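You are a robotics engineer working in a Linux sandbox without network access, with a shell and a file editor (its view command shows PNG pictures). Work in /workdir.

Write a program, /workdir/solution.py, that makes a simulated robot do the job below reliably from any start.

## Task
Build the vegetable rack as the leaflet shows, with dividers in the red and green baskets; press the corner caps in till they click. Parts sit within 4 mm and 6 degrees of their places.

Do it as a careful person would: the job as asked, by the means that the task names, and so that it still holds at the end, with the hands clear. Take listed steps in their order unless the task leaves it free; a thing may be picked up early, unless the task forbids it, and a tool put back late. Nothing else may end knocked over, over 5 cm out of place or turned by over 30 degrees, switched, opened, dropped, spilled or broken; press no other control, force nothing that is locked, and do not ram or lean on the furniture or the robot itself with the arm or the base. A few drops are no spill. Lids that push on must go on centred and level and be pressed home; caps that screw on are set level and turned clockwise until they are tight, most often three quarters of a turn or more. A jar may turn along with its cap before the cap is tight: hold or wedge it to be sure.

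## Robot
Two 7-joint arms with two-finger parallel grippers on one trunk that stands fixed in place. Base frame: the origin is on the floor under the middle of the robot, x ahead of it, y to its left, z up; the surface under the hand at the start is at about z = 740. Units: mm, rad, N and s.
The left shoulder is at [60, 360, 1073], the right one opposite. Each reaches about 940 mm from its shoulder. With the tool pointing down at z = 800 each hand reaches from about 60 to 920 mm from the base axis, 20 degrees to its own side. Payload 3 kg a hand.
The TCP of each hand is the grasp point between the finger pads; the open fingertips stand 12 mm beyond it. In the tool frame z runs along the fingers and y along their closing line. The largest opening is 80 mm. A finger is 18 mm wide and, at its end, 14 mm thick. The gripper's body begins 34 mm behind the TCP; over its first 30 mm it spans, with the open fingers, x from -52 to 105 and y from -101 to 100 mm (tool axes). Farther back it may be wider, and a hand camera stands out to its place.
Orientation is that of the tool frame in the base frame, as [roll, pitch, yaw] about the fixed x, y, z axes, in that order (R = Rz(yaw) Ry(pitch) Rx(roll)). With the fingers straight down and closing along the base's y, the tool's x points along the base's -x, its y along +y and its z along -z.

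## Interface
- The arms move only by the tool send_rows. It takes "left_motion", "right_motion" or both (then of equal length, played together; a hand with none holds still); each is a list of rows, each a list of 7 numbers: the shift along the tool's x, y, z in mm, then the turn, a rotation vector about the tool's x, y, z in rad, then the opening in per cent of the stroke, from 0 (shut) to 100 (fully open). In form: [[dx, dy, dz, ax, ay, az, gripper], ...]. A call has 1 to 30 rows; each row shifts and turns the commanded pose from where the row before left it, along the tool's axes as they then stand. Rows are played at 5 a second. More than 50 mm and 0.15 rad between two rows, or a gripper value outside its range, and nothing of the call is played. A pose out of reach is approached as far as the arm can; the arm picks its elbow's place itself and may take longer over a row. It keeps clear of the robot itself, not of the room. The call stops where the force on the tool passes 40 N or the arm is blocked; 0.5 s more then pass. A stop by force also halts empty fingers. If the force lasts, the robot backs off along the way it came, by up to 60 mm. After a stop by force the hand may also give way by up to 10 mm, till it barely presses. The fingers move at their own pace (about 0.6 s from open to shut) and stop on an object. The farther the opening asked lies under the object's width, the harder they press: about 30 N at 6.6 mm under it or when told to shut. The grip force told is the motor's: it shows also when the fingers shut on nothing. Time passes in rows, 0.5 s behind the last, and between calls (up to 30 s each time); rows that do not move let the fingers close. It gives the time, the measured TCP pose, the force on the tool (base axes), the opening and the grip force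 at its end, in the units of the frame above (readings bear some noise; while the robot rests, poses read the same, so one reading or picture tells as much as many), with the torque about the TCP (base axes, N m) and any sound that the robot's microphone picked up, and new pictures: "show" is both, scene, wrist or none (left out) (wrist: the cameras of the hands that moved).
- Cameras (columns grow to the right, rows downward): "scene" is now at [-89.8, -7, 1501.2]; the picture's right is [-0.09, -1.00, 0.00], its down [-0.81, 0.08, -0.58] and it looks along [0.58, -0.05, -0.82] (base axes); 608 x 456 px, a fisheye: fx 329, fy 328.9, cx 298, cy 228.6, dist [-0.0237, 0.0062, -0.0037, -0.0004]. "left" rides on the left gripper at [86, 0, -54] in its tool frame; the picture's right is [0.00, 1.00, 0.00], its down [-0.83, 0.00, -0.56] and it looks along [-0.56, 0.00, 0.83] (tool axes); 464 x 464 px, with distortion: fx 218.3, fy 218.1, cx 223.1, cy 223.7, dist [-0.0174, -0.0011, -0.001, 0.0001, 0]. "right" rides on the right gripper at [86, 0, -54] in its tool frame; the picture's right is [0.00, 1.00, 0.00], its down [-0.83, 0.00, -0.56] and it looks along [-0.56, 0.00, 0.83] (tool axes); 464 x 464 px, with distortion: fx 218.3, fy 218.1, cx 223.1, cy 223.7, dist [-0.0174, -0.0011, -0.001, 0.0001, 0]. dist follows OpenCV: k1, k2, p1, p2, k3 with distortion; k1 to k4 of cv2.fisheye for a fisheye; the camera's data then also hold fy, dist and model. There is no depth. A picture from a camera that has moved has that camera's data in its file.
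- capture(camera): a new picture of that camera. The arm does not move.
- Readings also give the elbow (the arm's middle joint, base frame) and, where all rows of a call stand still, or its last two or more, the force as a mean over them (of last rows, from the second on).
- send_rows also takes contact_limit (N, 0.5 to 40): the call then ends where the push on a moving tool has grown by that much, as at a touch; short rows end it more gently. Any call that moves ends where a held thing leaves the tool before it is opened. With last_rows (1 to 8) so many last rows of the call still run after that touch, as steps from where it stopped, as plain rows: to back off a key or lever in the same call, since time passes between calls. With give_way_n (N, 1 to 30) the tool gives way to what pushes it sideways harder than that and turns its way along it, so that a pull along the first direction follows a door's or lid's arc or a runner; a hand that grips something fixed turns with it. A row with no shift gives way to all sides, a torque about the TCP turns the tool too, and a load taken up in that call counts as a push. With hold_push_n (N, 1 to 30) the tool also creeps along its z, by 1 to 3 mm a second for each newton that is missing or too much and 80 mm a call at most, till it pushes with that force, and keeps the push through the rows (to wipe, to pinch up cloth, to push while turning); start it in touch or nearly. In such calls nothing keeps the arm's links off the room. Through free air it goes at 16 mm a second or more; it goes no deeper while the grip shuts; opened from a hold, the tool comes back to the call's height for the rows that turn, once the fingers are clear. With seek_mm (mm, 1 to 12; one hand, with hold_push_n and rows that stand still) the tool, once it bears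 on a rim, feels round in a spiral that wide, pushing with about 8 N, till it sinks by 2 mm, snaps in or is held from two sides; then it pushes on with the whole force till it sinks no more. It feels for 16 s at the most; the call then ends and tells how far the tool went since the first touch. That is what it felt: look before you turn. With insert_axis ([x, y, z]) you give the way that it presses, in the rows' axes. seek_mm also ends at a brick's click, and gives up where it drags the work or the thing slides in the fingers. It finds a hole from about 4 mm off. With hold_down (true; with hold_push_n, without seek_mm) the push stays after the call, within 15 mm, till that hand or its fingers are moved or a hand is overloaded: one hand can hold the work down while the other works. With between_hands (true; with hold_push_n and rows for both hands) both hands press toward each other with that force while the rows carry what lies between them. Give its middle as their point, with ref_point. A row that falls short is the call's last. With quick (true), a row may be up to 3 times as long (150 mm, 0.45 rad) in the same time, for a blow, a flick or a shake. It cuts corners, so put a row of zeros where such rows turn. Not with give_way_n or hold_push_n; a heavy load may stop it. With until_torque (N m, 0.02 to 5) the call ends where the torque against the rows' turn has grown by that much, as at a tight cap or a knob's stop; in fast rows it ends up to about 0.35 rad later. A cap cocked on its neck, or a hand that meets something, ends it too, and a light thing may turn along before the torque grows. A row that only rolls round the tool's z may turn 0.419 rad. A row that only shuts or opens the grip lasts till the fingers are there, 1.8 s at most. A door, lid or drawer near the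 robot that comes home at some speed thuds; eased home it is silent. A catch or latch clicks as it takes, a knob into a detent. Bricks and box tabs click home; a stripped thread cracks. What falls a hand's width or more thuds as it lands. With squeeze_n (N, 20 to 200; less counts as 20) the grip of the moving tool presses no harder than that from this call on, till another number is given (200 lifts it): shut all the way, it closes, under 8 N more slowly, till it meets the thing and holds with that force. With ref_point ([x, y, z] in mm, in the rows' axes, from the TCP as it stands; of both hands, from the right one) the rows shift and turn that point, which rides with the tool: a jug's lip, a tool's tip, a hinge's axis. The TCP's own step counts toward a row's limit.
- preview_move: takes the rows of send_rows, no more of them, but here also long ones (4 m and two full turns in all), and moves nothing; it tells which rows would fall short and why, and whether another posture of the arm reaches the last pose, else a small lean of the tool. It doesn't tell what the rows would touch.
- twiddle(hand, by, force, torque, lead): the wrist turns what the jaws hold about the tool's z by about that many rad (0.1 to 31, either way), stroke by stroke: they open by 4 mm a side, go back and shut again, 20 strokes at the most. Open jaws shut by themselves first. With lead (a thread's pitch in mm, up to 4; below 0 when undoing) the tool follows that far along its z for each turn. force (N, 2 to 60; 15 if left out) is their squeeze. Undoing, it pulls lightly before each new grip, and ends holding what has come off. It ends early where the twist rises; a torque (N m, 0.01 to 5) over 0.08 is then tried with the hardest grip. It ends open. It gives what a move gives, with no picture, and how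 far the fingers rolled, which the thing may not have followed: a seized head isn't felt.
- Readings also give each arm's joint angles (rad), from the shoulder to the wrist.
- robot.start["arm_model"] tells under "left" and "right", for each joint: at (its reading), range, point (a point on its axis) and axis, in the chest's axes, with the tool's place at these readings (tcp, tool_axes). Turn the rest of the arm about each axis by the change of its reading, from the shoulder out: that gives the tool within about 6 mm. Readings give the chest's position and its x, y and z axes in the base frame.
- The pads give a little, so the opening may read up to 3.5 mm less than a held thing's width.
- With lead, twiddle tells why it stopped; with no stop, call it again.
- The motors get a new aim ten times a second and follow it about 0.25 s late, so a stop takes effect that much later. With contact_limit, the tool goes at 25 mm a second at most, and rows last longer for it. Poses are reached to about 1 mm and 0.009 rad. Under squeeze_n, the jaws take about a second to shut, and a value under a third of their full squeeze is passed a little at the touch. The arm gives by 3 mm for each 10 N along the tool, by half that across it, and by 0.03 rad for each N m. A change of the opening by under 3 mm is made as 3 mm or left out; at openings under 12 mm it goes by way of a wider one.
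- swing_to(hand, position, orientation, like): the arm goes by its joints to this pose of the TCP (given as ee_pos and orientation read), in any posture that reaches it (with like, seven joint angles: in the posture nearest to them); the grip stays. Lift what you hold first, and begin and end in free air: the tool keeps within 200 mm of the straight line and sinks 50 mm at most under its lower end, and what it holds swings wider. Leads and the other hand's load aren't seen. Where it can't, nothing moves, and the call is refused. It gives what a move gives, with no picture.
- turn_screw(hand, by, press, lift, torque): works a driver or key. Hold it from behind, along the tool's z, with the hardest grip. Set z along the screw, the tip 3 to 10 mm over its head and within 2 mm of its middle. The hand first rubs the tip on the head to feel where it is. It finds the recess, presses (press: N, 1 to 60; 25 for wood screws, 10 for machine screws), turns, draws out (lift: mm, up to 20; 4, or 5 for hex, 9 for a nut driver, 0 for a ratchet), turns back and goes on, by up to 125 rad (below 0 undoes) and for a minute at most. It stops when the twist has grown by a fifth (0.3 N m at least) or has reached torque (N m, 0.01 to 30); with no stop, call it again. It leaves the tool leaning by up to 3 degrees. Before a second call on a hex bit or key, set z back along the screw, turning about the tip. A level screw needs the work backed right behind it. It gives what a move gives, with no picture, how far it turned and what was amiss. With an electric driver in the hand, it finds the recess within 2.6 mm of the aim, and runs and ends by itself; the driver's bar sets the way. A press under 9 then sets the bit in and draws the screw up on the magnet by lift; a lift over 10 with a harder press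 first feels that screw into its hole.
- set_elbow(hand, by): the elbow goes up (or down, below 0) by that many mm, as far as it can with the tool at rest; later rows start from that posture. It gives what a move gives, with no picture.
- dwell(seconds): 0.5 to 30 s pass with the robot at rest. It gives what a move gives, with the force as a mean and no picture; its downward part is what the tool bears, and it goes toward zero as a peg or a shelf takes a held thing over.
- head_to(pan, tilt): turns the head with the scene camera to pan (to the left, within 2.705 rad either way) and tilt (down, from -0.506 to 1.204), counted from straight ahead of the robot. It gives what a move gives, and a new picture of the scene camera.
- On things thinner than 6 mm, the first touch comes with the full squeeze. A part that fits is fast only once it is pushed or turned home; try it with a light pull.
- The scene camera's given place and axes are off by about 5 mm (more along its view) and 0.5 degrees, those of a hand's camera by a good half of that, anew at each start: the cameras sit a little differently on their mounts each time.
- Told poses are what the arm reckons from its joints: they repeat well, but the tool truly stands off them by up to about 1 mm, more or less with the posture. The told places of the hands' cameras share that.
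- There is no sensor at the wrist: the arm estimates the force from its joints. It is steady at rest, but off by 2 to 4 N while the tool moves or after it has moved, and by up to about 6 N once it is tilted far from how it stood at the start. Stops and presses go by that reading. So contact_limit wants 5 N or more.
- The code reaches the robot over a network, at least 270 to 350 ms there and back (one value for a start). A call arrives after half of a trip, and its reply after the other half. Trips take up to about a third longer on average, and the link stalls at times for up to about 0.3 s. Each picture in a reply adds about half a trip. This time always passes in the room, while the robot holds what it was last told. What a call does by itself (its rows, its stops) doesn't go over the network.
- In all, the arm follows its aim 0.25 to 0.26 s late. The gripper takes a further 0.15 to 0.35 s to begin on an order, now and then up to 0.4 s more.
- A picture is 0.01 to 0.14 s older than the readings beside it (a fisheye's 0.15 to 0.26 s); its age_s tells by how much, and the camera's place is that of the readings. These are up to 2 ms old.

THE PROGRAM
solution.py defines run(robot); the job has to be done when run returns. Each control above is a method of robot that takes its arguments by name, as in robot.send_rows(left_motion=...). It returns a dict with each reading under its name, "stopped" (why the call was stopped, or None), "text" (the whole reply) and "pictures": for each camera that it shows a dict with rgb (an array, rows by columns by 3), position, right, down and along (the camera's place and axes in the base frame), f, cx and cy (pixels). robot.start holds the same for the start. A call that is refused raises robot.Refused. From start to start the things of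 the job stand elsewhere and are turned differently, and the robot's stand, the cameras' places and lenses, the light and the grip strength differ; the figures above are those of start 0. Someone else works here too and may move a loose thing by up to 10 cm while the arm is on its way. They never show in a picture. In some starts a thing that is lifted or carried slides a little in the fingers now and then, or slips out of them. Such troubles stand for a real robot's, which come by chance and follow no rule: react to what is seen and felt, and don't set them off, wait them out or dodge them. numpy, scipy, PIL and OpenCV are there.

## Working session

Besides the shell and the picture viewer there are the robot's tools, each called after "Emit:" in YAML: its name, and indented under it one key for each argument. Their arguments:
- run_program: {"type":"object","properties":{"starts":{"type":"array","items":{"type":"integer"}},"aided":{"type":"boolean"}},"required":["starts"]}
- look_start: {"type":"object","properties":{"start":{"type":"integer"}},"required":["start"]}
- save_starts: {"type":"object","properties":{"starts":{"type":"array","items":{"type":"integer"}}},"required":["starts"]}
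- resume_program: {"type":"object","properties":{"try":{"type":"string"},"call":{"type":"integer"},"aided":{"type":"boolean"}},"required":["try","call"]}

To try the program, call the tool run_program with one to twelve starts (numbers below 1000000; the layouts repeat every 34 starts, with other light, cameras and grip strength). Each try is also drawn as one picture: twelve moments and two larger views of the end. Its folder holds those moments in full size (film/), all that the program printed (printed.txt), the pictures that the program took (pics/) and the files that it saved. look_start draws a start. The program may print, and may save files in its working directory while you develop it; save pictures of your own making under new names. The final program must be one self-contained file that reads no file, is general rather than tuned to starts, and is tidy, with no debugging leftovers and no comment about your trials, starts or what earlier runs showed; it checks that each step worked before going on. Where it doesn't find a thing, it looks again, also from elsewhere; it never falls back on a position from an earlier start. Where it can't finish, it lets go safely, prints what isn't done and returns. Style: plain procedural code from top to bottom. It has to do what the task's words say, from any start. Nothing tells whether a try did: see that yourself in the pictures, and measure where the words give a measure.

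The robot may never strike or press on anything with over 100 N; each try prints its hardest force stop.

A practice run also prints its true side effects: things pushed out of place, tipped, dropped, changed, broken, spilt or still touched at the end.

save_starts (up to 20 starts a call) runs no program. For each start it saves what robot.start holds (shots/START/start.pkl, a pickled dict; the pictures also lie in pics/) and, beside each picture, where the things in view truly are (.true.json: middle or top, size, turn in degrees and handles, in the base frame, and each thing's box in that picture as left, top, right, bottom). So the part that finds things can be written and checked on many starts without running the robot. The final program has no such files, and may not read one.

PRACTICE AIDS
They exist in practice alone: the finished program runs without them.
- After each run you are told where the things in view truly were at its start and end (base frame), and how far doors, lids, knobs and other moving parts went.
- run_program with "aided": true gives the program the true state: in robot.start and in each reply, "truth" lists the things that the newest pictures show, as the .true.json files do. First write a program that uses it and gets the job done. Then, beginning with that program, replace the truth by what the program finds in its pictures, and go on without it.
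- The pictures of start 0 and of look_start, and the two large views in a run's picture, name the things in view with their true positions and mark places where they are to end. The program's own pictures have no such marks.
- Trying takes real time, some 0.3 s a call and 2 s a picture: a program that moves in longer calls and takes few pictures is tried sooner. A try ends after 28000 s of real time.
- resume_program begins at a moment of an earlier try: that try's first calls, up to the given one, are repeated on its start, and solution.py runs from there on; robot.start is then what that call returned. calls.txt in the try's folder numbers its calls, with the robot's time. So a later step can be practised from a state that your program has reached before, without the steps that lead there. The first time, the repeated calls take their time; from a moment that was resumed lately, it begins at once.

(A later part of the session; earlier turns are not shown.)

```bash
cd /workdir/dev && cat a_shapes.py b_vision.py
```

```text
"""Build the vegetable rack: dividers, posts, baskets and caps in the leaflet's order.

Poses are 4x4 matrices in the base frame (mm, rad). Every part is found by matching a
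model of its edges to the pictures, and looked at again before it is gripped, while it
is held over its place, and after it has been let go.
"""
import contextlib
import functools
import itertools
import re

import cv2
import numpy as np
from scipy.ndimage import maximum_filter1d
from scipy.optimize import least_squares
from scipy.spatial.transform import Rotation

# ---------------------------------------------------------------- the kit's measures

TABLE = 740.0
BOARD = 752.0
HOLDER_TOP = 772.0
RING_TOP = 767.5
RED_RIM = 810.0
RACK_TOP = 1047.0
BASKET_HEIGHT = 50.0
BASKET_FLOOR = 46.0
WALL = (111.2, 66.2)
SOCKETS = [(sx * 103.0, sy * 58.0) for sx in (-1, 1) for sy in (-1, 1)]
SLOTS = (-36.3, 36.3)
POST_BODY = 60.0
DIVIDER_HALF = (63.5, 2.0, 28.0)
POST_PROFILE = [(0, -48), (5, -48), (7.4, -44), (7.4, -30), (11, -30),
                (11, 30), (7.4, 30), (7.4, 44), (5, 48), (0, 48)]
CAP_PROFILE = [(0, -12), (4.8, -12), (7, -8.5), (7, 0), (12.5, 0), (12.5, 10), (9.7, 15), (0, 15)]
BASKETS = ("red", "yellow", "green")
KIT = dict(red=1, yellow=1, green=1, divider=4, post=8, cap=4)
NAMES = {kind: kind + " basket" * (kind in BASKETS) for kind in KIT}

X, Y, Z = np.eye(3)


# ---------------------------------------------------------------- poses

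def pose(position=(0, 0, 0), turn=(0, 0, 0)):
    T = np.eye(4)
    T[:3, :3] = Rotation.from_rotvec(np.array(turn, float)).as_matrix()
    T[:3, 3] = position
    return T


def inverse(T):
    out = np.eye(4)
    out[:3, :3] = T[:3, :3].T
    out[:3, 3] = -T[:3, 3] @ T[:3, :3]
    return out


def apply(T, points):
    return np.asarray(points, float) @ T[:3, :3].T + T[:3, 3]


def shifted(T, by):
    return pose(by) @ T


def turn_of(T):
    return Rotation.from_matrix(T[:3, :3]).as_rotvec()


def unit(v):
    return v / np.maximum(np.linalg.norm(v, axis=-1, keepdims=True), 1e-9)


def across(v, axis):
    """The direction of v's part at right angles to the axis."""
    return unit(v - (v * axis).sum(-1, keepdims=True) * axis)


def distance(A, B):
    return np.linalg.norm(A[:3, 3] - B[:3, 3])


def heading(T):
    return np.arctan2(T[1, 0], T[0, 0])


def grid(*axes):
    return np.array(list(itertools.product(*axes)), float)


def span(reach, step):
    count = int(round(reach / step))
    return np.arange(-count, count + 1) * step


def box(x0, x1, y0, y1, z0, z1):
    return np.sort(np.array([[x0, y0, z0], [x1, y1, z1]], float), axis=0)


def box_points(corners, step, faces=1):
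    """Points on the faces of a box; with faces=2, on its edges."""
    points = grid(*[np.linspace(a, b, int((b - a) / step) + 2) for a, b in corners.T])
    return points[np.isclose(points[:, None], corners).sum(axis=(1, 2)) >= faces]


# ---------------------------------------------------------------- shapes
# An edge sample is (point, normal of one face, normal of the other, is it on the outline).
# It shows where just one of its faces looks at the camera; a crease always shows.

def crease(point, face, outward):
    return point, face + 0.01 * outward, -face + 0.01 * outward, False


def lathe_edges(profile, centre=(0, 0, 0), facets=32, step=6.0):
    profile = np.array(profile, float)
    runs = np.diff(profile, axis=0)
    slopes = unit(runs[:, ::-1] * [1, -1])
    edges = []
    for angle in np.arange(facets) * 2 * np.pi / facets:
        out, left, right = [np.array([np.cos(angle + d), np.sin(angle + d), 0])
                            for d in (0, np.pi / facets, -np.pi / facets)]
        for k, (run, (nr, nz)) in enumerate(zip(runs, slopes)):
            count = int(np.ceil(abs(run[1]) / step))
            for r, z in profile[k] + run * (np.arange(count)[:, None] + 0.5) / max(count, 1):
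                edges.append((centre + r * out + z * Z, nr * left + nz * Z, nr * right + nz * Z, True))
            if k and runs[k - 1, 0] * run[1] > runs[k - 1, 1] * run[0]:
                (r, z), (pr, pz) = profile[k], slopes[k - 1]
                edges.append((centre + r * out + z * Z, pr * out + pz * Z, nr * out + nz * Z, True))
    return edges


def circle_creases(radius, centre, inward=False, count=24):
    outs = [np.array([np.cos(a), np.sin(a), 0]) for a in np.arange(count) * 2 * np.pi / count]
    return [crease(centre + radius * out, Z, -out if inward else out) for out in outs]


def make_shape(edges, boxes, cloud):
    points, first, second, outline = (np.array(column) for column in zip(*edges))
    return dict(points=points, first=first, second=second, outline=outline, boxes=np.array(boxes),
                cloud=np.unique(np.round(cloud), axis=0), radius=np.linalg.norm(points, axis=1).max())


def lathe_shape(profile, creases=()):
    boxes = [box(-0.7 * r0, 0.7 * r0, -0.7 * r0, 0.7 * r0, z0, z1)
             for (r0, z0), (r1, z1) in zip(profile, profile[1:]) if r0 == r1]
    cloud = [edge[0] for edge in lathe_edges(profile, facets=12, step=8.0)]
    return make_shape(lathe_edges(profile) + list(creases), boxes, cloud)


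def divider_shape():
    half = np.array(DIVIDER_HALF)
    edges = []
    for along, a, b in ((0, 1, 2), (2, 0, 1), (1, 2, 0)):
        stations = span(half[along] - 4, 5.0) if along != 1 else span(0.8, 0.4)
        for sa, sb, s in grid((-1, 1), (-1, 1), stations):
            na, nb = sa * np.eye(3)[a], sb * np.eye(3)[b]
            point = s * np.eye(3)[along] + (half[a] - 0.1) * na + (half[b] - 0.1) * nb
            edges.append((point, na, nb, True))
            if along == 1:
                edges += [crease(point, na, nb)] * 2
    solid = np.array([-half, half])
    return make_shape(edges, [solid * [0.99, 0.8, 0.98]], box_points(solid, 8.0))


def basket_shape():
    """The origin is in the middle of the rim, x runs along the long walls."""
    low = -BASKET_HEIGHT
    edges, boxes = [], [box(-110, 110, -65, 65, low + 0.5, -BASKET_FLOOR - 0.5)]
    for x, y in SOCKETS:
        centre = np.array([x, y, 0])
        tube = lathe_edges([(0, low), (12, low), (12, 0), (0, 0)], centre, step=12.0)
        edges += [edge for edge in tube if ((edge[0] - centre)[:2] * np.sign([x, y])).max() > 9]
        edges += circle_creases(8.9, centre, inward=True) + circle_creases(11.9, centre)
        boxes.append(box(x - 8.4, x + 8.4, y - 8.4, y + 8.4, low + 0.5, -1))
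    for s in (-1, 1):
        for out, along, middle, reach in ((s * X, Y, WALL[0], 42), (s * Y, X, WALL[1], 84)):
            for station in span(reach, 7.0):
                top = middle * out + station * along
                edges += [(top + 1.7 * out, Z, out, True), (top + 1.7 * out + low * Z, -Z, out, True),
                          crease(top + 1.7 * out, Z, out), crease(top - 1.7 * out, Z, -out)]
            ends = [(middle + d) * out + d * (reach + 6) * along for d in (-1, 1)]
            boxes.append(np.sort([ends[0] + (low + 0.5) * Z, ends[1] - Z], axis=0))
    for i, j in grid(range(-7, 8), range(-3, 4)):
        for side in (X, -X, Y, -Y):
            edges.append((np.array([12 * i, 12.57 * j, -BASKET_FLOOR]) + side * [2.9, 3.1, 0], Z, -side, False))
    cloud = [box_points(solid, 9.0) for solid in boxes] + [[edge[0] for edge in edges if not edge[3]]]
    return make_shape(edges, boxes, np.vstack(cloud))


SHAPES = dict.fromkeys(BASKETS, basket_shape())
SHAPES["post"] = lathe_shape(POST_PROFILE, circle_creases(11, 30 * Z))
SHAPES["cap"] = lathe_shape(CAP_PROFILE, circle_creases(9.7, 15 * Z, count=40))
SHAPES["divider"] = divider_shape()


def finger_boxes(width):
    gap = width / 2
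    tiers = ((9, 0, 14, -8, 12), (10, 8, 22, -20, -8), (11, 13, 29, -34, -20))
    return [box(-half, half, s * (gap + inner), s * (gap + outer), z0, z1)
            for half, inner, outer, z0, z1 in tiers for s in (-1, 1)]


def finger_cloud(width):
    return np.vstack([box_points(solid, 4.0) for solid in finger_boxes(width)])


HOLDERS = dict(post=box(-11, 11, -11, 11, -48, -31), divider=box(-67, 67, -6, 6, -28, -8))
HAND_BOXES = [box(-18, 18, -101, 101, -100, -34), box(-24, 24, -101, 101, -100, -44),
              box(-53, 70, -18, 18, -95, -62), box(-53, -24, -18, 18, -90, -44),
              box(68, 106, -18, 18, -85, -46), box(-45, 45, -45, 45, -290, -80),
              box(-75, 45, -75, 75, -155, -105)]


# ---------------------------------------------------------------- pictures

# For each kind: the step that counts as a clear outline, and weights on log red, green, blue and 1.
# The least of these sums sets the kind off from its surroundings.
CONTRAST = dict(red=(0.3, [(1, -1, 0, 0)]), yellow=(0.2, [(-1.4, 2, -0.6, 0)]), green=(0.25, [(-1, 1, 0, 0)]),
                divider=(0.4, [(-1, 0, 1, 0)]), wood=(0.3, [(1, 0, -1, 0)]),
                post=(0.22, [(-0.5, 0, 1, 0), (1, -0.5, 0, 0.1), (1, 0, -0.5, 0.2)]),
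                cap=(0.26, [(-1, 0, 0.7, 0), (0.7, -1, 0, 0.15), (0.7, 0, -1, 0.3)]))


def make_view(picture, mount=np.eye(4), tool=None, width=0.0, top=RED_RIM):
    """A picture with its camera's pose, the pixels that the hand hides, and how high the rack stands."""
    camera = np.eye(4)
    axes = np.column_stack([picture["right"], picture["down"], picture["along"]])
    camera[:3, :3] = Rotation.from_matrix(axes).as_matrix()
    camera[:3, 3] = picture["position"]
    rgb = picture["rgb"].astype(np.float32)
    if tool is not None:
        hand_grey = np.median(rgb[-35:-8, 100:-100], axis=(0, 1)) + 10
        rgb *= np.clip(hand_grey.mean() / hand_grey, 0.87, 1.15)
    view = dict(rgb=rgb, log=np.log(rgb + 10), glare=picture["rgb"][..., :2].min(-1) > 243,
                camera=camera @ mount, tool=tool, top=top, layers={},
                f=np.array([picture["f"], picture["fy"]]), centre=np.array([picture["cx"], picture["cy"]]),
                dist=np.array(picture["dist"], float), fisheye=picture["model"] == "fisheye")
    clear = np.zeros(rgb.shape[:2], np.uint8)
    clear[3:-3, 3:-3] = 1
    if tool is not None:
        for solid in finger_boxes(width):
            corners = project(view, apply(tool, grid(*solid.T)))
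            cv2.fillConvexPoly(clear, cv2.convexHull(np.round(corners).astype(np.int32)), 0)
        clear[int(project(view, apply(tool, [17, 0, -34]))[1]):] = 0
    view["clear"] = cv2.erode(clear, np.ones((5, 5), np.uint8)).astype(np.float32)
    return view


def project(view, points):
    x, y, z = np.moveaxis(apply(inverse(view["camera"]), points), -1, 0)
    k = view["dist"]
    if view["fisheye"]:
        r = np.hypot(x, y) + 1e-9
        angle = np.arctan2(r, z)
        scale = angle * np.polyval([k[3], k[2], k[1], k[0], 1], angle ** 2) / r
        u, v = x * scale, y * scale
    else:
        z = np.maximum(z, 0.4 * np.hypot(x, y) + 1e-6)
        x, y = x / z, y / z
        r2 = x * x + y * y
        scale = np.polyval([k[4], k[1], k[0], 1], r2)
        u = x * scale + 2 * k[2] * x * y + k[3] * (r2 + 2 * x * x)
        v = y * scale + 2 * k[3] * x * y + k[2] * (r2 + 2 * y * y)
    return np.stack([u, v], axis=-1) * view["f"] + view["centre"]


def sample(image, pixels):
    """The image's values at these pixels, zero outside it."""
    flat = pixels.reshape(-1, 2).astype(np.float32)
    padded = np.resize(flat, (len(flat) // 1000 + 1, 1000, 2))
    values = cv2.remap(image, padded, None, cv2.INTER_LINEAR)
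    return values.reshape(-1, *image.shape[2:])[:len(flat)].reshape(pixels.shape[:-1] + image.shape[2:])


def layers(view, kind):
    """For one kind: its contrast channel, the pixels that have its colour, and those that may be its body."""
    if kind not in view["layers"]:
        smooth = cv2.GaussianBlur(view["rgb"], (0, 0), 0.7)
        hue, sat, value = np.moveaxis(cv2.cvtColor(smooth / 255, cv2.COLOR_RGB2HSV), -1, 0)
        wood = (hue > 16) & (hue < 42) & (sat > 0.2) & (value > 0.15)
        wood_hue, wood_value = (np.median(hue[wood]), np.median(value[wood])) if wood.sum() > 500 else (30, 0.5)
        red, green, blue = np.moveaxis(np.log(smooth + 10), -1, 0)
        grey = (abs(green - (red + blue) / 2) < 0.13) & (abs(red - blue) < 0.28)
        mask = dict(red=((hue < 13) | (hue > 340)) & (sat > 0.3),
                    yellow=(hue > wood_hue + 7) & (hue < 75) & (sat > 0.3) | view["glare"],
                    green=(hue > 85) & (hue < 160) & (sat > 0.27),
                    divider=(hue > 195) & (hue < 255) & (sat > 0.2),
                    post=grey & (value > 0.6 * wood_value), wood=wood,
                    cap=grey & (value < 1.1 * wood_value) | (value < 0.45 * wood_value) & (sat < 0.6))[kind]
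        step, weights = CONTRAST[kind]
        channel = cv2.transform(view["log"], np.float32(weights) / step).reshape(*mask.shape, -1).min(-1)
        body = mask = mask.astype(np.float32)
        if kind in BASKETS:
            body = cv2.morphologyEx(mask, cv2.MORPH_CLOSE, np.ones((7, 7)))
        elif kind in ("post", "cap"):
            far, near = (view["f"][0] / max(view["camera"][2, 3] - level, 90) for level in (RED_RIM, view["top"]))
            blurred = cv2.GaussianBlur(channel, (0, 0), 1.6 * far)
            body = mask * (cv2.morphologyEx(blurred, cv2.MORPH_TOPHAT, np.ones((int(40 * near),) * 2)) > 0.55)
        view["layers"] = {kind: (channel, mask, body)}
    return view["layers"][kind]


# ---------------------------------------------------------------- matching shapes to pictures

def contours(view, kind, poses, chosen):
    """Of the chosen edge samples, those that show at each pose: pose number, sample, point, normal."""
    shape = SHAPES[kind]
    points, first, second = shape["points"][chosen], shape["first"][chosen], shape["second"][chosen]
    eyes = np.einsum("kji,kj->ki", poses[:, :3, :3], view["camera"][:3, 3] - poses[:, :3, 3])
    a = (points * first).sum(1) - eyes @ first.T
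    b = (points * second).sum(1) - eyes @ second.T
    k, i = np.nonzero(a * b < 0)
    normals = unit(first[i] * abs(b[k, i])[:, None] + second[i] * abs(a[k, i])[:, None])
    turns, origins = poses[k, :3, :3], poses[k, :3, 3]
    points, normals = np.einsum("kij,kj->ki", turns, points[i]) + origins, np.einsum("kij,kj->ki", turns, normals)
    bare = (kind not in HOLDERS) | (origins[:, 2] < HOLDER_TOP) | (points[:, 2] > HOLDER_TOP)
    return k[bare], chosen[i[bare]], points[bare], normals[bare]


def hidden(view, points, kind, T, grow, behind=0.0):
    """Which points a part at T hides from the camera; with behind, also those that it stands behind."""
    local = inverse(T)
    start = apply(local, points)[:, None]
    way = apply(local, view["camera"][:3, 3]) - start + 1e-9
    boxes = SHAPES[kind]["boxes"]
    a, b = (boxes[:, 0] - grow - start) / way, (boxes[:, 1] + grow - start) / way
    enter, leave = np.minimum(a, b).max(-1), np.maximum(a, b).min(-1)
    return ((enter < leave) & (leave > -behind) & (enter < 1)).any(1)


def unhidden(view, points, others):
    """Which points lie in the picture and are hidden neither by the hand nor by the other parts."""
    shown = sample(view["clear"], project(view, points)) > 0.99
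    if len(others) and shown.any():
        eye = view["camera"][:3, 3]
        middles = np.array([other["pose"][:3, 3] for other in others]) - eye
        radii = np.array([SHAPES[other["kind"]]["radius"] for other in others]) + 3
        close = (middles ** 2).sum(1)[:, None] - (middles @ unit(points - eye).T) ** 2 < radii[:, None] ** 2
        for n in np.flatnonzero((close & shown).any(1)):
            test = close[n] & shown
            shown[test] = ~hidden(view, points[test], others[n]["kind"], others[n]["pose"], 3.0)
    return shown


def colour_step(view, kind, inner, outer):
    """How much each pair of pixels looks like the inside and the outside of this kind of part."""
    channel, mask, _ = layers(view, kind)
    step = np.clip(sample(channel, inner) - sample(channel, outer), -0.5, 1)
    return np.minimum(step, step * sample(mask, inner))


def any_step(view, kind, inner, outer):
    return np.tanh(np.linalg.norm(sample(view["log"], inner) - sample(view["log"], outer), axis=-1) / 0.3)


def shape_scores(views, kind, poses, evidence, slack, others=(), stride=1):
    """For each pose, the share of its edges that the views bear out to within slack (mm)."""
    chosen = np.flatnonzero(SHAPES[kind]["outline"] | (evidence is any_step))[::stride]
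    total, seen, drawn = np.zeros((3, len(poses)))
    for view, first in itertools.product(views, range(0, len(poses), 400)):
        k, _, points, normals = contours(view, kind, poses[first:first + 400], chosen)
        inner, outer = project(view, points - slack * normals), project(view, points + slack * normals)
        shown = unhidden(view, points, others) & (sample(view["clear"], outer) > 0.5)
        total += np.bincount(k + first, shown * evidence(view, kind, inner, outer), len(poses))
        seen += np.bincount(k + first, shown, len(poses))
        drawn += np.bincount(k + first, None, len(poses))
    return total / np.maximum(seen, drawn / len(views) * min(0.45 * len(views) - 0.15, 1.2) + 1)


def edge_offsets(view, kind, T, window, others):
    """The shape's visible edge samples, how many pixels off the picture's edges lie, and their clarity."""
    shape = SHAPES[kind]
    _, i, points, normals = contours(view, kind, T[None], np.arange(len(shape["points"])))
    shown = unhidden(view, points, others) & ~hidden(view, points + 0.3 * normals, kind, T, 0.0)
    shown &= ~(shape["outline"][i] & hidden(view, points + normals, kind, T, 0.0, 1.0))
    i, points, normals = i[shown], points[shown], normals[shown]
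    gain = np.minimum(view["f"][0] / np.linalg.norm(points - view["camera"][:3, 3], axis=1), 1.5)
    steps = span(window + 0.75, 0.25)
    pixels = project(view, points[:, None] + normals[:, None] * (steps / gain[:, None])[..., None])
    colour, channel = sample(view["rgb"], pixels), sample(layers(view, kind)[0], pixels)
    strength = np.linalg.norm(colour[:, 6:] - colour[:, :-6], axis=2) / (colour.mean((1, 2))[:, None] + 40)
    reversed_outline = shape["outline"][i, None] & (channel[:, 6:] - channel[:, :-6] > 0.1)
    strength[reversed_outline] *= 0.3
    steps = steps[3:-3]
    peak = np.zeros_like(strength)
    peak[:, 1:-1] = strength[:, 1:-1] * (strength[:, 1:-1] >= np.maximum(strength[:, 2:], strength[:, :-2]))
    best = (peak * np.exp(-0.5 * (steps / window) ** 2)).argmax(1)
    near = np.maximum(strength - 0.7 * peak[np.arange(len(best)), best][:, None], 0) \
        * (abs(steps - steps[best][:, None]) <= 1)
    offsets = (near * steps).sum(1) / (near.sum(1) + 1e-9)
    clarity = np.clip(peak[np.arange(len(best)), best] / 0.08 - 0.6, 0, 1)
    return points, normals * gain[:, None], gain * shape["outline"][i], offsets, clarity


def varied(T, moves, axes):
    """T shifted along and turned about the given axes by each of the moves."""
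    poses = np.tile(T, (len(moves), 1, 1))
    poses[:, :3, :3] = Rotation.from_rotvec(moves[:, 3:] @ axes.T).as_matrix() @ T[:3, :3]
    poses[:, :3, 3] += moves[:, :3] @ axes.T
    return poses


def refine(views, kind, T, freedom, others, axes):
    """Fit the pose to the pictures' edges. Returns it and the share of edge samples that agree.

    A seventh unknown lets the whole outline swell a little, as blur and glare make it do.
    """
    stiffness, gone = np.append(freedom, 0.3) ** -2.0, np.zeros(7)
    for window in (3, 2.5, 2, 1.5, 1.5):
        points, normals, swell, offsets, clarity = (
            np.concatenate(column) for column in zip(*[edge_offsets(v, kind, T, window, others) for v in views]))
        rows = np.column_stack([normals @ axes, np.cross(points - T[:3, 3], normals) @ axes, swell])
        step = np.zeros(7)
        for scale in (window, window / 2, window / 3):
            weights = clarity / (1 + ((offsets - rows @ step) / scale) ** 2) ** 2 / (0.5 + window / 2) ** 2
            step = np.linalg.solve((rows.T * weights) @ rows + np.diag(stiffness),
                                   (rows.T * weights) @ offsets - gone * stiffness)
        T = varied(T, step[None, :6], axes)[0]
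        gone[:6] += step[:6]
    return T, (clarity * np.exp(-((offsets - rows @ step) / 1.2) ** 2)).sum() / max(len(offsets), 40)


def fit(views, kind, guess, freedom, others=(), axes=np.eye(3)):
    """The best pose near the guess, and its quality. Freedom: how far off it may be along and about the axes."""
    freedom = np.array(freedom, float)
    lever = np.repeat([1, SHAPES[kind]["radius"]], 3)
    cloud = apply(guess, SHAPES[kind]["cloud"][::5])
    views = sorted(views, key=lambda view: -unhidden(view, cloud, others).sum())[:4]

    def merit(result):
        move = np.array([result[0][:3, 3] - guess[:3, 3], turn_of(result[0] @ inverse(guess))]) @ axes
        return result[1] - 0.03 * np.log1p(np.sum((4 * move.ravel() / freedom) ** 2))

    best = refine(views, kind, guess, freedom / 4, others, axes)
    for evidence, step, slack in ((colour_step, 2.5, 2.0), (any_step, 1.5, 1.0)):
        moves = grid(*[span(reach, step) if reach > 2.5 else [0] for reach in freedom * lever])
        poses = varied(best[0], moves / lever, axes)
        stride = 3 if len(poses) > 3000 or kind in BASKETS else 1
        scores = shape_scores(views, kind, poses, evidence, slack, others, stride)
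        for _ in range(min(4, len(poses))):
            top = scores.argmax()
            best = max(best, refine(views, kind, poses[top], freedom / 4, others, axes), key=merit)
            scores[abs(moves - moves[top]).max(1) < 3] = -1
    return best


def calibrate(views, fits):
    """From one basket's apparent pose in several views: the camera's true mount, and the basket's pose."""
    corners = grid((-100, 100), (-60, 60), (-BASKET_HEIGHT, 0))
    level = pose([*fits[0][:2, 3], RED_RIM], heading(fits[0]) * Z)
    doubt = np.array([3, 3, 3, 0.006, 0.006, 0.006, 10, 10, 0.1, 0.0003, 0.0003, 0.1])

    def misfit(change):
        mount, basket = pose(*change[:6].reshape(2, 3)), level @ pose(*change[6:].reshape(2, 3))
        errors = [project(dict(view, camera=view["camera"] @ mount), apply(basket, corners))
                  - project(view, apply(T, corners)) for view, T in zip(views, fits)]
        return np.append(errors, change / doubt)

    change = least_squares(misfit, np.zeros(12), x_scale=doubt).x
    return pose(*change[:6].reshape(2, 3)), level @ pose(*change[6:].reshape(2, 3))


# ---------------------------------------------------------------- finding parts

def turned_round(T, period, step):
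    return [pose(turn=yaw * Z) @ T for yaw in np.arange(0, period - 1e-6, step)]


SPINS = turned_round(np.eye(4), 2 * np.pi, np.pi / 12)
HALF_TURNS = turned_round(np.eye(4), 2 * np.pi, np.pi)

# The ways in which each kind can rest on a level surface, and points well inside its body.
RESTS = dict.fromkeys(BASKETS, [turned_round(pose(BASKET_HEIGHT * Z), np.pi, np.pi / 60)])
RESTS["red"] = [turned_round(pose((RED_RIM - BOARD) * Z), np.pi, np.pi / 60)]
RESTS["post"] = [[pose(48 * Z)], turned_round(pose(11 * Z, np.pi / 2 * Y), np.pi, np.pi / 30)]
RESTS["divider"] = [turned_round(pose(28 * Z), np.pi, np.pi / 60),
                    turned_round(pose(2 * Z, np.pi / 2 * X), np.pi, np.pi / 60)]
RESTS["cap"] = [[pose(12 * Z)], turned_round(pose(11 * Z, 1.08 * Y), 2 * np.pi, np.pi / 8),
                turned_round(pose(12.5 * Z, np.pi / 2 * Y), 2 * np.pi, np.pi / 8), [pose(15 * Z, np.pi * Y)]]
PROBES = dict.fromkeys(BASKETS, grid((-90, 90), (-45, 45), [-25]))
PROBES.update(post=grid([0], [0], (-20, 36)), divider=grid((-50, 50), [0], [15]), cap=grid([0], [0], [9]))


def quality_of(match):
    return match[1]


def on_colour(views, kind, points):
    """Which points have the kind's colour in a good share of the views that take them in, and not just in one."""
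    votes, seen = np.zeros((2, len(points)))
    for view in views:
        pixels = project(view, points)
        shown = sample(view["clear"], pixels) > 0.99
        seen += shown
        votes += shown * (sample(layers(view, kind)[2], pixels) > 0.5)
    return votes >= np.maximum(0.4 * seen, min(len(views), 2))


def detect(views, kind, area, levels, others, count):
    """The best matches for this kind resting in the area (x0, x1, y0, y1), as (pose, quality)."""
    step = 5.0 if kind in BASKETS else 3.0
    spots = grid(np.arange(*area[:2], step), np.arange(*area[2:], step), levels)
    poses = [np.empty((0, 4, 4))]
    for rests in RESTS[kind]:
        coloured = spots[on_colour(views, kind, spots + rests[0][:3, 3])]
        for rest in rests:
            kept = coloured
            for probe in apply(rest, PROBES[kind]):
                kept = kept[on_colour(views, kind, kept + probe)]
            poses.append(varied(rest, np.hstack([kept, 0 * kept]), np.eye(3)))
    poses = np.concatenate(poses)
    scores = shape_scores(views, kind, poses, colour_step, 0.7 * step, others, 3)
    found = []
    while len(poses) and scores.max() > 0.2 and len(found) < count + 2:
        near = np.linalg.norm(poses[:, :3, 3] - poses[scores.argmax(), :3, 3], axis=1) < 24
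        ranked = np.flatnonzero(near)[np.argsort(-scores[near])]
        rivals = ranked[np.sort(np.unique(poses[ranked, 2, 2:].round(1), axis=0, return_index=True)[1])[:3]]
        choices = [settle(views, kind, poses[n], step, others) for n in rivals if scores[n] > 0.7 * scores.max()]
        if kind in BASKETS:
            T, quality = polish(views, kind, poses[rivals[0]], others)
            choices.append((T, quality - 0.05))
        found.append(max(choices, key=quality_of))
        scores[near] = 0
    return sorted(found, key=quality_of, reverse=True)[:count]


def rated(views, kind, T, agreement, others):
    """The pose with a quality that counts both its edges and its colour."""
    weights = (0.62, 0.3) if kind in BASKETS else (0.5, 0.5)
    return T, np.dot(weights, [agreement, shape_scores(views, kind, T[None], colour_step, 2.0, others)[0]])


def settle(views, kind, guess, reach, others):
    """Fit a part that may have shifted and turned on a level surface."""
    spins = kind in ("post", "cap") and abs(guess[2, 2]) > 0.99
    turn = 1e-3 if spins else min(reach, 6) / SHAPES[kind]["radius"]
    return rated(views, kind, *fit(views, kind, guess, [reach, reach, 1.5, 0.01, 0.01, turn], others), others)


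def polish(views, kind, T, others):
    """Fit all six freedoms from a rough guess, in ever finer steps."""
    lever = np.repeat([1, SHAPES[kind]["radius"] / 1.5], 3)
    chance = np.random.default_rng(0)
    for slack in (5, 4, 4, 3, 3, 2, 2):
        moves = chance.normal(size=(250, 6)) * np.linspace(0, slack, 250)[:, None]
        poses = varied(T, moves / lever, np.eye(3))
        T = poses[shape_scores(views, kind, poses, colour_step, slack, others, 3).argmax()]
    for _ in range(2):
        T, agreement = refine(views, kind, T, 2 / lever, others, np.eye(3))
    return rated(views, kind, T, agreement, others)


def blanked(view, parts):
    """The view with these parts blanked out."""
    clear = view["clear"].copy()
    for part in parts:
        pixels = project(view, apply(part["pose"], SHAPES[part["kind"]]["cloud"]))
        outline = cv2.convexHull(np.round(pixels).astype(np.int32))
        cv2.fillConvexPoly(clear, outline, 0)
        cv2.polylines(clear, [outline], True, 0, 4)
    return dict(view, clear=clear)


def detect_tumbled(views, kind, area, top, others, guesses):
    """The best matches for this kind lying any way up in the area, no higher than top, or near the guesses."""
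    spots = grid(np.arange(*area[:2], 5.0), np.arange(*area[2:], 5.0), np.arange(TABLE, top, 5.0))
    spots = spots[on_colour(views, kind, spots)]
    if len(spots):
        chance, count = np.random.default_rng(0), 300000
        spots, turns = chance.choice(spots, count), Rotation.from_quat(chance.normal(size=(count, 4)))
        kept = np.arange(count)
        for probe in PROBES[kind]:
            kept = kept[on_colour(views, kind, spots[kept] + turns.apply(probe)[kept])]
        poses = varied(np.eye(4), np.hstack([spots, turns.as_rotvec()])[kept], np.eye(3))
        corners = np.vstack([grid(*solid.T) for solid in SHAPES[kind]["boxes"][:3]])
        poses = poses[poses[:, 2, 3] + (poses[:, 2, :3] @ corners.T).min(1) > TABLE - 5][:15000]
        scores = shape_scores(views, kind, poses, colour_step, 5.0, others, 3)
        guesses = [*guesses, *poses[np.argsort(-scores)[:10]]]
    matches = []
    for T, quality in (polish(views, kind, guess, others) for guess in guesses):
        in_sight = max(unhidden(view, apply(T, SHAPES[kind]["cloud"]), others).mean() for view in views)
        matches.append((T, quality - 0.05 - max(0.7 - in_sight, 0)))
    return matches
```

```bash
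cd /workdir/dev && cat c_arms.py d_survey.py
```

```text
# ---------------------------------------------------------------- the arms' geometry

SIDES = dict(left=1, right=-1)
DOWN = pose(turn=np.pi * Y)
EASY_STRETCH = 700.0
PARKED = [-0.85, -0.45, 0, 2.33, 0, 1.27, -0.35]
HAND_CLOUD = np.vstack([box_points(solid, 14.0) for solid in HAND_BOXES]
                       + [box_points(solid, 6.0, faces=2) for solid in HAND_BOXES[:5]])
TOOL_CLOUD = np.vstack([HAND_CLOUD, finger_cloud(50)])


def shoulder(hand):
    return np.array([60.0, SIDES[hand] * 360.0, 1073.0])


def hanging(position, yaw=0.0, lean=0.0):
    """A pose with the fingers pointing down, or leaning towards the camera's side."""
    return pose(position, yaw * Z) @ pose(turn=lean * Y) @ DOWN


def wrist_centres(hand, poses):
    axis = poses[:, :3, 2]
    flange = poses[:, :3, 3] - 207 * axis
    return flange + 88 * across(shoulder(hand) - flange, axis)


def stretch(hand, poses):
    return np.linalg.norm(wrist_centres(hand, poses) - shoulder(hand), axis=1)


def forearm_points(hand, poses):
    """Points in the forearm and in the housing on the wrist's inner side, for an elbow that is more or less up."""
    axis, length, points = poses[:, :3, 2], stretch(hand, poses)[:, None], []
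    back = (shoulder(hand) - wrist_centres(hand, poses)) / length
    bend = np.arccos(np.clip((length ** 2 + 393 ** 2 - 327 ** 2) / (2 * 393 * length), -1, 1))
    for swivel in (-0.2, 0.1, 0.4):
        up = across(Z + swivel * SIDES[hand] * np.cross(back, Z), back)
        along = np.cos(bend) * back + np.sin(bend) * up
        out = across(along, axis)
        wrists = poses[:, :3, 3] - 207 * axis + 88 * out
        points += [wrists + gone * along for gone in range(0, 300, 60)]
        points.append(wrists + 75 * SIDES[hand] * np.cross(out, axis))
    return np.stack(points, axis=1)


def about_shoulder(hand, poses):
    """Poses as radius, bearing, height, the last joint's roll and the tool's lean (two numbers)."""
    x, y, _ = (poses[:, :3, 3] - shoulder(hand)).T
    bearing = np.arctan2(y, x)
    turns = Rotation.from_rotvec(-bearing[:, None] * Z) * Rotation.from_matrix(poses[:, :3, :3])
    axis = turns.apply(Z)
    lean = unit(np.cross(-Z, axis)) * np.arccos(np.clip(-axis[:, 2:], -1, 1))
    ahead = (Rotation.from_rotvec(-lean) * turns).apply(-X)
    roll = (SIDES[hand] * np.arctan2(ahead[:, 1], ahead[:, 0]) + 3.93) % (2 * np.pi) - 3.93
    return np.column_stack([np.hypot(x, y), bearing, poses[:, 2, 3], roll, lean[:, :2]])


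def arc(hand, start, goal, widest):
    """Poses from start to goal round the shoulder, within a radius, rolling the way that the last joint can."""
    a, b = about_shoulder(hand, np.array([start, goal]))
    corners = [a, np.append(min(a[0], widest), a[1:]), np.append(min(b[0], widest), b[1:]), b]
    stations = [a]
    for a, b in zip(corners, corners[1:]):
        length = np.linalg.norm((b - a) * [1, max(a[0], b[0]), 1, 280, 280, 280])
        stations += list(np.linspace(a, b, int(np.ceil(length / 38)) + 1)[1:])
    return np.array([pose(shoulder(hand) * [1, 1, 0], bearing * Z) @ pose([radius, 0, z], [*lean, 0])
                     @ hanging([0, 0, 0], SIDES[hand] * roll) for radius, bearing, z, roll, *lean in stations])


def within_reach(hand, T, pivot):
    """T, leaned about the pivot just enough to be easy for the arm."""
    axis = unit(np.cross(Z, T[:3, 3] - shoulder(hand)))
    poses = np.array([pose(pivot, lean * axis) @ shifted(T, -np.array(pivot))
                      for lean in sorted(span(0.7, 0.05), key=abs)])
    return poses[np.maximum(abs(stretch(hand, poses) - 475), 205).argmin()]


# ---------------------------------------------------------------- keeping clear

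MAP_CORNER, MAP_SIZE, MAP_CELL = np.array([0, -800]), (600, 800), 2.0


def map_cells(points):
    cells = np.round((points[..., :2] - MAP_CORNER) / MAP_CELL).astype(int)
    return tuple(np.moveaxis(np.clip(cells, 0, np.array(MAP_SIZE) - 1), -1, 0))


def add_to_map(heights, points):
    np.maximum.at(heights, map_cells(points), points[:, 2])


def rims(cell):
    """The heights of the rack's baskets so far."""
    return [part["pose"][2, 3] for part in cell["parts"] if part["fitted"] and part["kind"] in BASKETS]


def relief(cell, skip=None):
    """A map of how high the things on the table stand, and a hand that waits to pass something on."""
    heights = cell["fixtures"].copy()
    if cell["waiting"]:
        cloud = np.vstack([HAND_CLOUD, finger_cloud(jaw_width(cell, cell["waiting"]))])
        add_to_map(heights, apply(tool_pose(cell, cell["waiting"]), cloud))
    for part in cell["parts"]:
        if part is not skip:
            add_to_map(heights, apply(part["pose"], SHAPES[part["kind"]]["cloud"]))
    return heights


def backdrop(view, centre):
    """A map of the pale things that rise behind the board: the leaflet and the wall."""
    points = np.column_stack([grid(*map(range, MAP_SIZE)) * MAP_CELL + MAP_CORNER, np.full(np.prod(MAP_SIZE), TABLE)])
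    paleness = sample(layers(view, "post")[0], project(view, points))
    usual = np.median(paleness[np.linalg.norm(points[:, :2] - centre[:2], axis=1) < 300])
    pale = ((paleness > usual + 1.6) & (points[:, 0] > centre[0] + 80)).reshape(MAP_SIZE).astype(np.uint8)
    pale = cv2.morphologyEx(pale, cv2.MORPH_OPEN, np.ones((5, 5)))
    pale = np.maximum.accumulate(cv2.morphologyEx(pale, cv2.MORPH_CLOSE, np.ones((35, 35))), axis=0)
    return np.float32(pale * np.minimum(TABLE + 30 + 4 * MAP_CELL * np.cumsum(pale, axis=0), 1020))


def padded(heights, margin):
    """The map with everything on it grown by the margin."""
    cells = max(round(margin / MAP_CELL), 1)
    square = np.ones((2 * int(0.42 * cells) + 1,) * 2)
    diamond = cv2.getStructuringElement(cv2.MORPH_CROSS, (3, 3))
    return cv2.dilate(cv2.dilate(heights, square), diamond, iterations=cells - int(0.42 * cells)) + margin


def rise_needed(heights, points):
    """How far each set of points has to rise to lie above the map."""
    return (heights[map_cells(points)] - points[..., 2]).max(1)


def carried(poses, cloud):
    return cloud @ poses[:, :3, :3].transpose(0, 2, 1) + poses[:, None, :3, 3]


def obstacles(cell, load=None):
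    """The maps that the hand and the forearm keep above on their way."""
    heights = np.maximum(relief(cell, load), RED_RIM) + cell["allowance"]
    return padded(heights, 22), padded(heights, 85)


def rise_to_clear(maps, hand, poses, cloud=TOOL_CLOUD):
    return np.maximum(rise_needed(maps[0], carried(poses, cloud)), rise_needed(maps[1], forearm_points(hand, poses)))


def route(cell, hand, start, goal, load=None, held=None):
    """Poses from start to goal that keep the arm, and a load at its pose in the hand, above everything."""
    maps, ways = obstacles(cell, load), []
    cloud = np.vstack([TOOL_CLOUD, apply(held, SHAPES[load["kind"]]["cloud"])]) if load else TOOL_CLOUD
    for widest in (2000, 760, 720, 680, 640, 600):
        poses = arc(hand, start, goal, widest)
        needed = poses[:, 2, 3] + rise_to_clear(maps, hand, poses, cloud)
        ridge = np.minimum(np.maximum.accumulate(needed), np.maximum.accumulate(needed[::-1])[::-1])
        poses[:, 2, 3] = np.maximum(poses[:, 2, 3], maximum_filter1d(ridge, 3))
        ways.append((stretch(hand, poses).max(), poses))
        if ways[-1][0] < EASY_STRETCH:
            break
    return [start, *min(ways, key=lambda way: round(way[0] / 3))[1], goal]


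# ---------------------------------------------------------------- moving and looking

class Hitch(Exception):
    """A step went wrong in a way that calls for a fresh look and another try."""


class Failure(Exception):
    """The job can't be finished."""


def tool_pose(cell, hand):
    T = pose(cell["reading"][hand + "_ee_pos"])
    T[:3, :3] = Rotation.from_euler("xyz", cell["reading"][hand + "_orientation"]).as_matrix()
    return T


def jaw_width(cell, hand):
    return cell["reading"][hand + "_gripper_width"]


def rows_through(poses, opening, step=45.0, turn=0.145):
    rows = []
    for change in (inverse(A) @ B for A, B in zip(poses, poses[1:])):
        shift, spin = change[:3, 3], turn_of(change)
        count = int(np.ceil(max(np.linalg.norm(shift) / step, np.linalg.norm(spin) / turn) - 1e-3))
        rows += [[*Rotation.from_rotvec(-spin * k / count).apply(shift / count), *spin / count, opening / 0.8]
                 for k in range(count)]
    return np.array(rows).tolist()


def play(cell, hand, rows, **options):
    """Play the rows. Returns whether they ended at a touch; anything else that stops them is a hitch."""
    for first in range(0, len(rows), 30):
        reading = cell["robot"].send_rows(**{hand + "_motion": rows[first:first + 30]}, show="none", **options)
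        cell["reading"] = reading
        cell["clicks"] += len(re.findall("heard.*(snap|click)", reading["text"]))
        if "as much as was asked" in (reading["stopped"] or ""):
            return True
        if reading["stopped"] or "out of reach" in reading["text"]:
            raise Hitch(f"the {hand} arm stopped: {reading['stopped'] or 'out of reach'}")
    return False


def follow(cell, hand, poses, step=45.0, **options):
    return play(cell, hand, rows_through([tool_pose(cell, hand), *poses], cell["opening"][hand], step), **options)


def lift(cell, hand, by, step=45.0, **options):
    return follow(cell, hand, [shifted(tool_pose(cell, hand), by * Z)], step, **options)


def set_jaws(cell, hand, opening):
    if opening != cell["opening"][hand]:
        cell["opening"][hand] = opening
        play(cell, hand, [[0, 0, 0, 0, 0, 0, opening / 0.8]])


def travel(cell, hand, goal):
    follow(cell, hand, route(cell, hand, tool_pose(cell, hand), goal))


def other_hand(hand):
    return "left" if hand == "right" else "right"


def park(cell, hand):
    """Take the arm to its side of the table, and straighten out its posture there."""
    spot = hanging([330, SIDES[hand] * 670, 1150], SIDES[hand] * 0.5)
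    if distance(spot, tool_pose(cell, hand)) > 20:
        travel(cell, hand, spot)
    if np.abs(np.subtract(cell["reading"][hand + "_joint angles"], PARKED)[:3]).max() > 0.9:
        angles = Rotation.from_matrix(spot[:3, :3]).as_euler("xyz")
        with contextlib.suppress(cell["robot"].Refused):
            cell["reading"] = cell["robot"].swing_to(
                hand=hand, position=spot[:3, 3].tolist(), orientation=angles.tolist(), like=PARKED)


def make_room(cell, hand):
    """Get the other arm out of this one's way."""
    if not cell["waiting"]:
        park(cell, other_hand(hand))


def look(cell, camera):
    picture = cell["robot"].capture(camera=camera)["pictures"][camera]
    if camera == "scene":
        return make_view(picture)
    return make_view(picture, cell["mounts"][camera], tool_pose(cell, camera), jaw_width(cell, camera), max(rims(cell)))


def look_from(cell, hand, T, target):
    """Go to the pose, or as near as is safe and easy while still facing the target, and take a picture."""
    make_room(cell, hand)
    cell["opening"][hand], start = 80, tool_pose(cell, hand)
    for _ in range(3):
        way = route(cell, hand, start, within_reach(hand, T, target))
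        T = shifted(T, (way[-2] - way[-1])[:3, 3])
    follow(cell, hand, way[:-1])
    return look(cell, hand)


# ---------------------------------------------------------------- knowing where the parts are

SURE = 0.55
LIKELY = 0.4
CLEAR_MATCH = dict(dict.fromkeys(BASKETS, 0.58), divider=0.7, post=0.63, cap=0.68)


def parts_of(cell, kind):
    return [part for part in cell["parts"] if part["kind"] == kind]


def all_but(cell, part):
    return [other for other in cell["parts"] if other is not part]


def underside(kind, T):
    return apply(T, SHAPES[kind]["cloud"])[:, 2].min()


def around(centre, reach):
    return centre[0] - reach, centre[0] + reach, centre[1] - reach, centre[1] + reach


def is_propped(cell, kind, T):
    """Whether a part at T would touch something that stands on the table."""
    return rise_needed(padded(relief(cell), 5), carried(T[None], SHAPES[kind]["cloud"]))[0] > 0


def plausible(cell, views, kind, T):
    """Whether a further part could lie at T: on the table or against something on it, neither sunk nor afloat."""
    if not is_new(cell, kind, T) or kind in BASKETS and T[2, 2] < 0:
        return False
    if underside(kind, T) > BOARD + 4:
        return is_propped(cell, kind, T)
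    rim = np.array([[*T[:2, 3], TABLE] + (SHAPES[kind]["radius"] + 12) * spin[:3, 0] for spin in SPINS])
    return underside(kind, T) > TABLE - 4 and on_colour(views, "wood", rim).mean() > 0.25


def is_new(cell, kind, T):
    return all(distance(T, part["pose"]) > 15 for part in parts_of(cell, kind))


def missing(cell, kind):
    return KIT[kind] - len(parts_of(cell, kind))


def find(cell, views, kind, area, levels):
    """Add the parts of this kind that the views clearly show upright. Returns spots worth a closer look."""
    leads = []
    for T, quality in detect(views, kind, area, levels, cell["parts"], missing(cell, kind) + 1):
        log("FIND", kind, round(quality, 2), T[:3, 3], T[2, 2].round(2), plausible(cell, views, kind, T))
        if missing(cell, kind) and quality > LIKELY and plausible(cell, views, kind, T):
            if quality > CLEAR_MATCH[kind] and T[2, 2] > 0.98:
                cell["parts"].append(dict(kind=kind, pose=T, fitted=False, searched=False))
            else:
                leads.append(T[:3, 3])
    return leads


def views_round(cell, centre, height=170):
    """Pictures of a spot from three sides, each from where the hand can come lowest."""
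    hand = "left" if centre[1] > 0 else "right"
    bearing, maps, views = np.arctan2(*(centre - shoulder(hand))[1::-1]), obstacles(cell), []
    for side in (-1.0, 0.0, 1.0):
        poses = np.array([pose(centre, (bearing + side + yaw) * Z) @ hanging([-back, 0, height])
                          for back, yaw in grid((45, 100), (0, -0.3, 0.3))])
        rises = np.maximum(rise_to_clear(maps, hand, poses), 0) // 25
        views.append(look_from(cell, hand, poses[rises.argmin()], centre))
    return views


def best_match(cell, views, kind, spot, reach, guesses=()):
    """The best match for a further part of this kind within reach of the spot."""
    top, others = max(rims(cell)), cell["parts"]
    levels = {BOARD} if kind in BASKETS else {TABLE, BOARD, min(rims(cell)) - BASKET_FLOOR, top - BASKET_FLOOR,
                                              dict(divider=HOLDER_TOP, post=top - 18, cap=top - 12)[kind]}
    rest = [blanked(view, parts_of(cell, kind)) for view in views]
    matches = detect(rest, kind, around(spot, reach), list(levels), others, 2)
    matches += [(T, quality - 0.05 * (not is_propped(cell, kind, T)))
                for T, quality in detect_tumbled(rest, kind, around(spot, reach), top + 130, others, guesses)]
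    log("NOTE search", kind, spot, [(round(q, 2), M[:3, 3], M[2, 2].round(2), plausible(cell, views, kind, M)) for M, q in sorted(matches, key=quality_of)[::-1][:3]])
    return max([(None, 0)] + [match for match in matches if plausible(cell, views, kind, match[0])], key=quality_of)


def search(cell, kind, leads):
    """Find a missing part, looking first round the leads and then all over the table."""
    x, y = parts_of(cell, "red")[0]["pose"][:2, 3]
    spots = sorted(grid((x - 190, x + 20), (y + 290, y, y - 290)),
                   key=lambda spot: np.linalg.norm(spot - [*leads, (x, y)][0][:2]))
    heights, best = padded(relief(cell), 15), (None, SURE)
    for spot in [*leads, *spots]:
        spot = np.array([*spot[:2], np.clip(heights[map_cells(spot)] - 70, BOARD, max(rims(cell)))])
        T, quality = best_match(cell, views_round(cell, spot), kind, spot, 165)
        if quality > SURE and (kind == "cap" or np.linalg.norm(T[:3, 3] - 20 * Z - spot) > 50):
            views = views_round(cell, T[:3, 3] - 20 * Z, 110 if kind == "cap" else 170)
            T, quality = best_match(cell, views, kind, T[:3, 3], 50, [T])
        best = max(best, (T, quality), key=quality_of)
        if quality > CLEAR_MATCH[kind]:
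            break
    if best[0] is None:
        raise Failure(f"a {NAMES[kind]} can't be found")
    log("NOTE found", kind, round(best[1], 2), best[0][:3, 3], best[0][2, 2].round(2), check(kind, best[0]))
    cell["parts"].append(dict(kind=kind, pose=best[0], fitted=False, searched=True))


def shift_rack(cell, basket, T):
    """Note that this basket of the rack, and so all of the rack, stands at T."""
    turn = (heading(T) - heading(basket["pose"]) + np.pi / 2) % np.pi - np.pi / 2
    change = pose([*T[:2, 3], 0], turn * Z) @ pose(-basket["pose"][:3, 3] * [1, 1, 0])
    for part in cell["parts"]:
        if part["fitted"]:
            part["pose"] = change @ part["pose"]


def find_rack(cell):
    """Look again where the rack stands, by its top basket."""
    top = max((part for part in cell["parts"] if part["fitted"] and part["kind"] in BASKETS),
              key=lambda part: part["pose"][2, 3])
    centre, kind = top["pose"][:3, 3], top["kind"]
    views, others = views_round(cell, centre - 30 * Z), all_but(cell, top)
    matches = [settle(views, kind, top["pose"], 6, others)]
    if matches[0][1] < CLEAR_MATCH[kind] + 0.1:
        matches += detect(views, kind, around(centre, 130), [centre[2] - RESTS[kind][0][0][2, 3]], others, 1)
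    T, quality = max(matches, key=quality_of)
    log("NOTE rack", round(quality, 2), T[:3, 3] - centre, check(kind, T))
    if quality < LIKELY:
        raise Failure("the rack doesn't stand as it should")
    shift_rack(cell, top, T)


def find_baskets(cell):
    """Rough places of the baskets, from the head's camera."""
    for pan, tilt in ((0.0, 0.9), (0.15, 0.75), (-0.15, 1.05)):
        cell["reading"] = cell["robot"].head_to(pan=pan, tilt=tilt)
        scene = make_view(cell["reading"]["pictures"]["scene"])
        matches = [detect([scene], kind, (300, 950, -600, 600), [BOARD], (), 1) for kind in BASKETS]
        if matches[0]:
            cell["fixtures"] = backdrop(scene, matches[0][0][0][:3, 3])
            return [dict(kind=kind, pose=T, fitted=kind == "red", searched=False)
                    for kind, match in zip(BASKETS, matches) for T, _ in match]
    raise Failure("the red basket can't be found")


def calibrate_hand(cell, hand, red):
    """Look at the red basket from three sides to learn how this hand's camera sits. Returns the views."""
    side, views, fits = SIDES[hand], [], []
    for offset, yaw in (([-70, 50 * side, 210], 0), ([0, 0, 80], 0), ([0, 15 * side, 95], -side * np.pi / 2)):
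        centre = red["pose"][:3, 3]
        views.append(look_from(cell, hand, hanging(centre + offset, yaw), centre))
        T, quality = fit(views[-1:], "red", red["pose"], [15, 15, 6, 0.015, 0.015, 0.04])
        if quality < SURE:
            T, quality = max([(T, quality), *detect(views[-1:], "red", around(centre, 130), [BOARD], (), 1)],
                             key=quality_of)
        log("CAL", hand, round(quality, 2), T[:3, 3])
        if quality < LIKELY:
            raise Hitch("the red basket isn't where it seemed to be")
        red["pose"] = T
        fits.append(T)
    mount, red["pose"] = calibrate(views, fits)
    cell["mounts"][hand] = cell["mounts"][hand] @ mount
    return [dict(view, camera=view["camera"] @ mount) for view in views]


def survey(cell):
    """Find the kit's parts and their holders."""
    for hand in SIDES:
        park(cell, hand)
    cell["parts"] = find_baskets(cell)
    red, views = cell["parts"][0], []
    for hand, side in SIDES.items():
        views += calibrate_hand(cell, hand, red)
        for offset, lean in (([-200, 130 * side, 210], 0.3), ([-200, 330 * side, 210], 0.3), ([-110, 300 * side, 230], 0.1)):
            spot = red["pose"][:3, 3] + offset
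            views.append(look_from(cell, hand, hanging(spot, 0, lean), spot - 270 * Z))
    x, y = red["pose"][:2, 3]
    areas = dict.fromkeys(list(KIT)[1:], (200, x + 150, y - 480, y + 480))
    areas.update({basket["kind"]: around(basket["pose"][:3, 3], 30) for basket in cell["parts"][1:]})
    cell["parts"] = [red]
    leads = {kind: find(cell, views, kind, area, [BOARD, TABLE] if kind == "cap" else [BOARD])
             for kind, area in areas.items()}
    for kind, spots in leads.items():
        while missing(cell, kind):
            search(cell, kind, [spot for spot in spots if is_new(cell, kind, pose(spot))])
    cell["holders"] = [dict(part) for part in cell["parts"] if part["kind"] in HOLDERS and abs(part["pose"][2, 2]) > 0.98]
    for holder in cell["holders"]:
        upright = pose(holder["pose"][:3, 3], heading(holder["pose"]) * Z)
        add_to_map(cell["fixtures"], apply(upright, box_points(HOLDERS[holder["kind"]], 2.0)))
```

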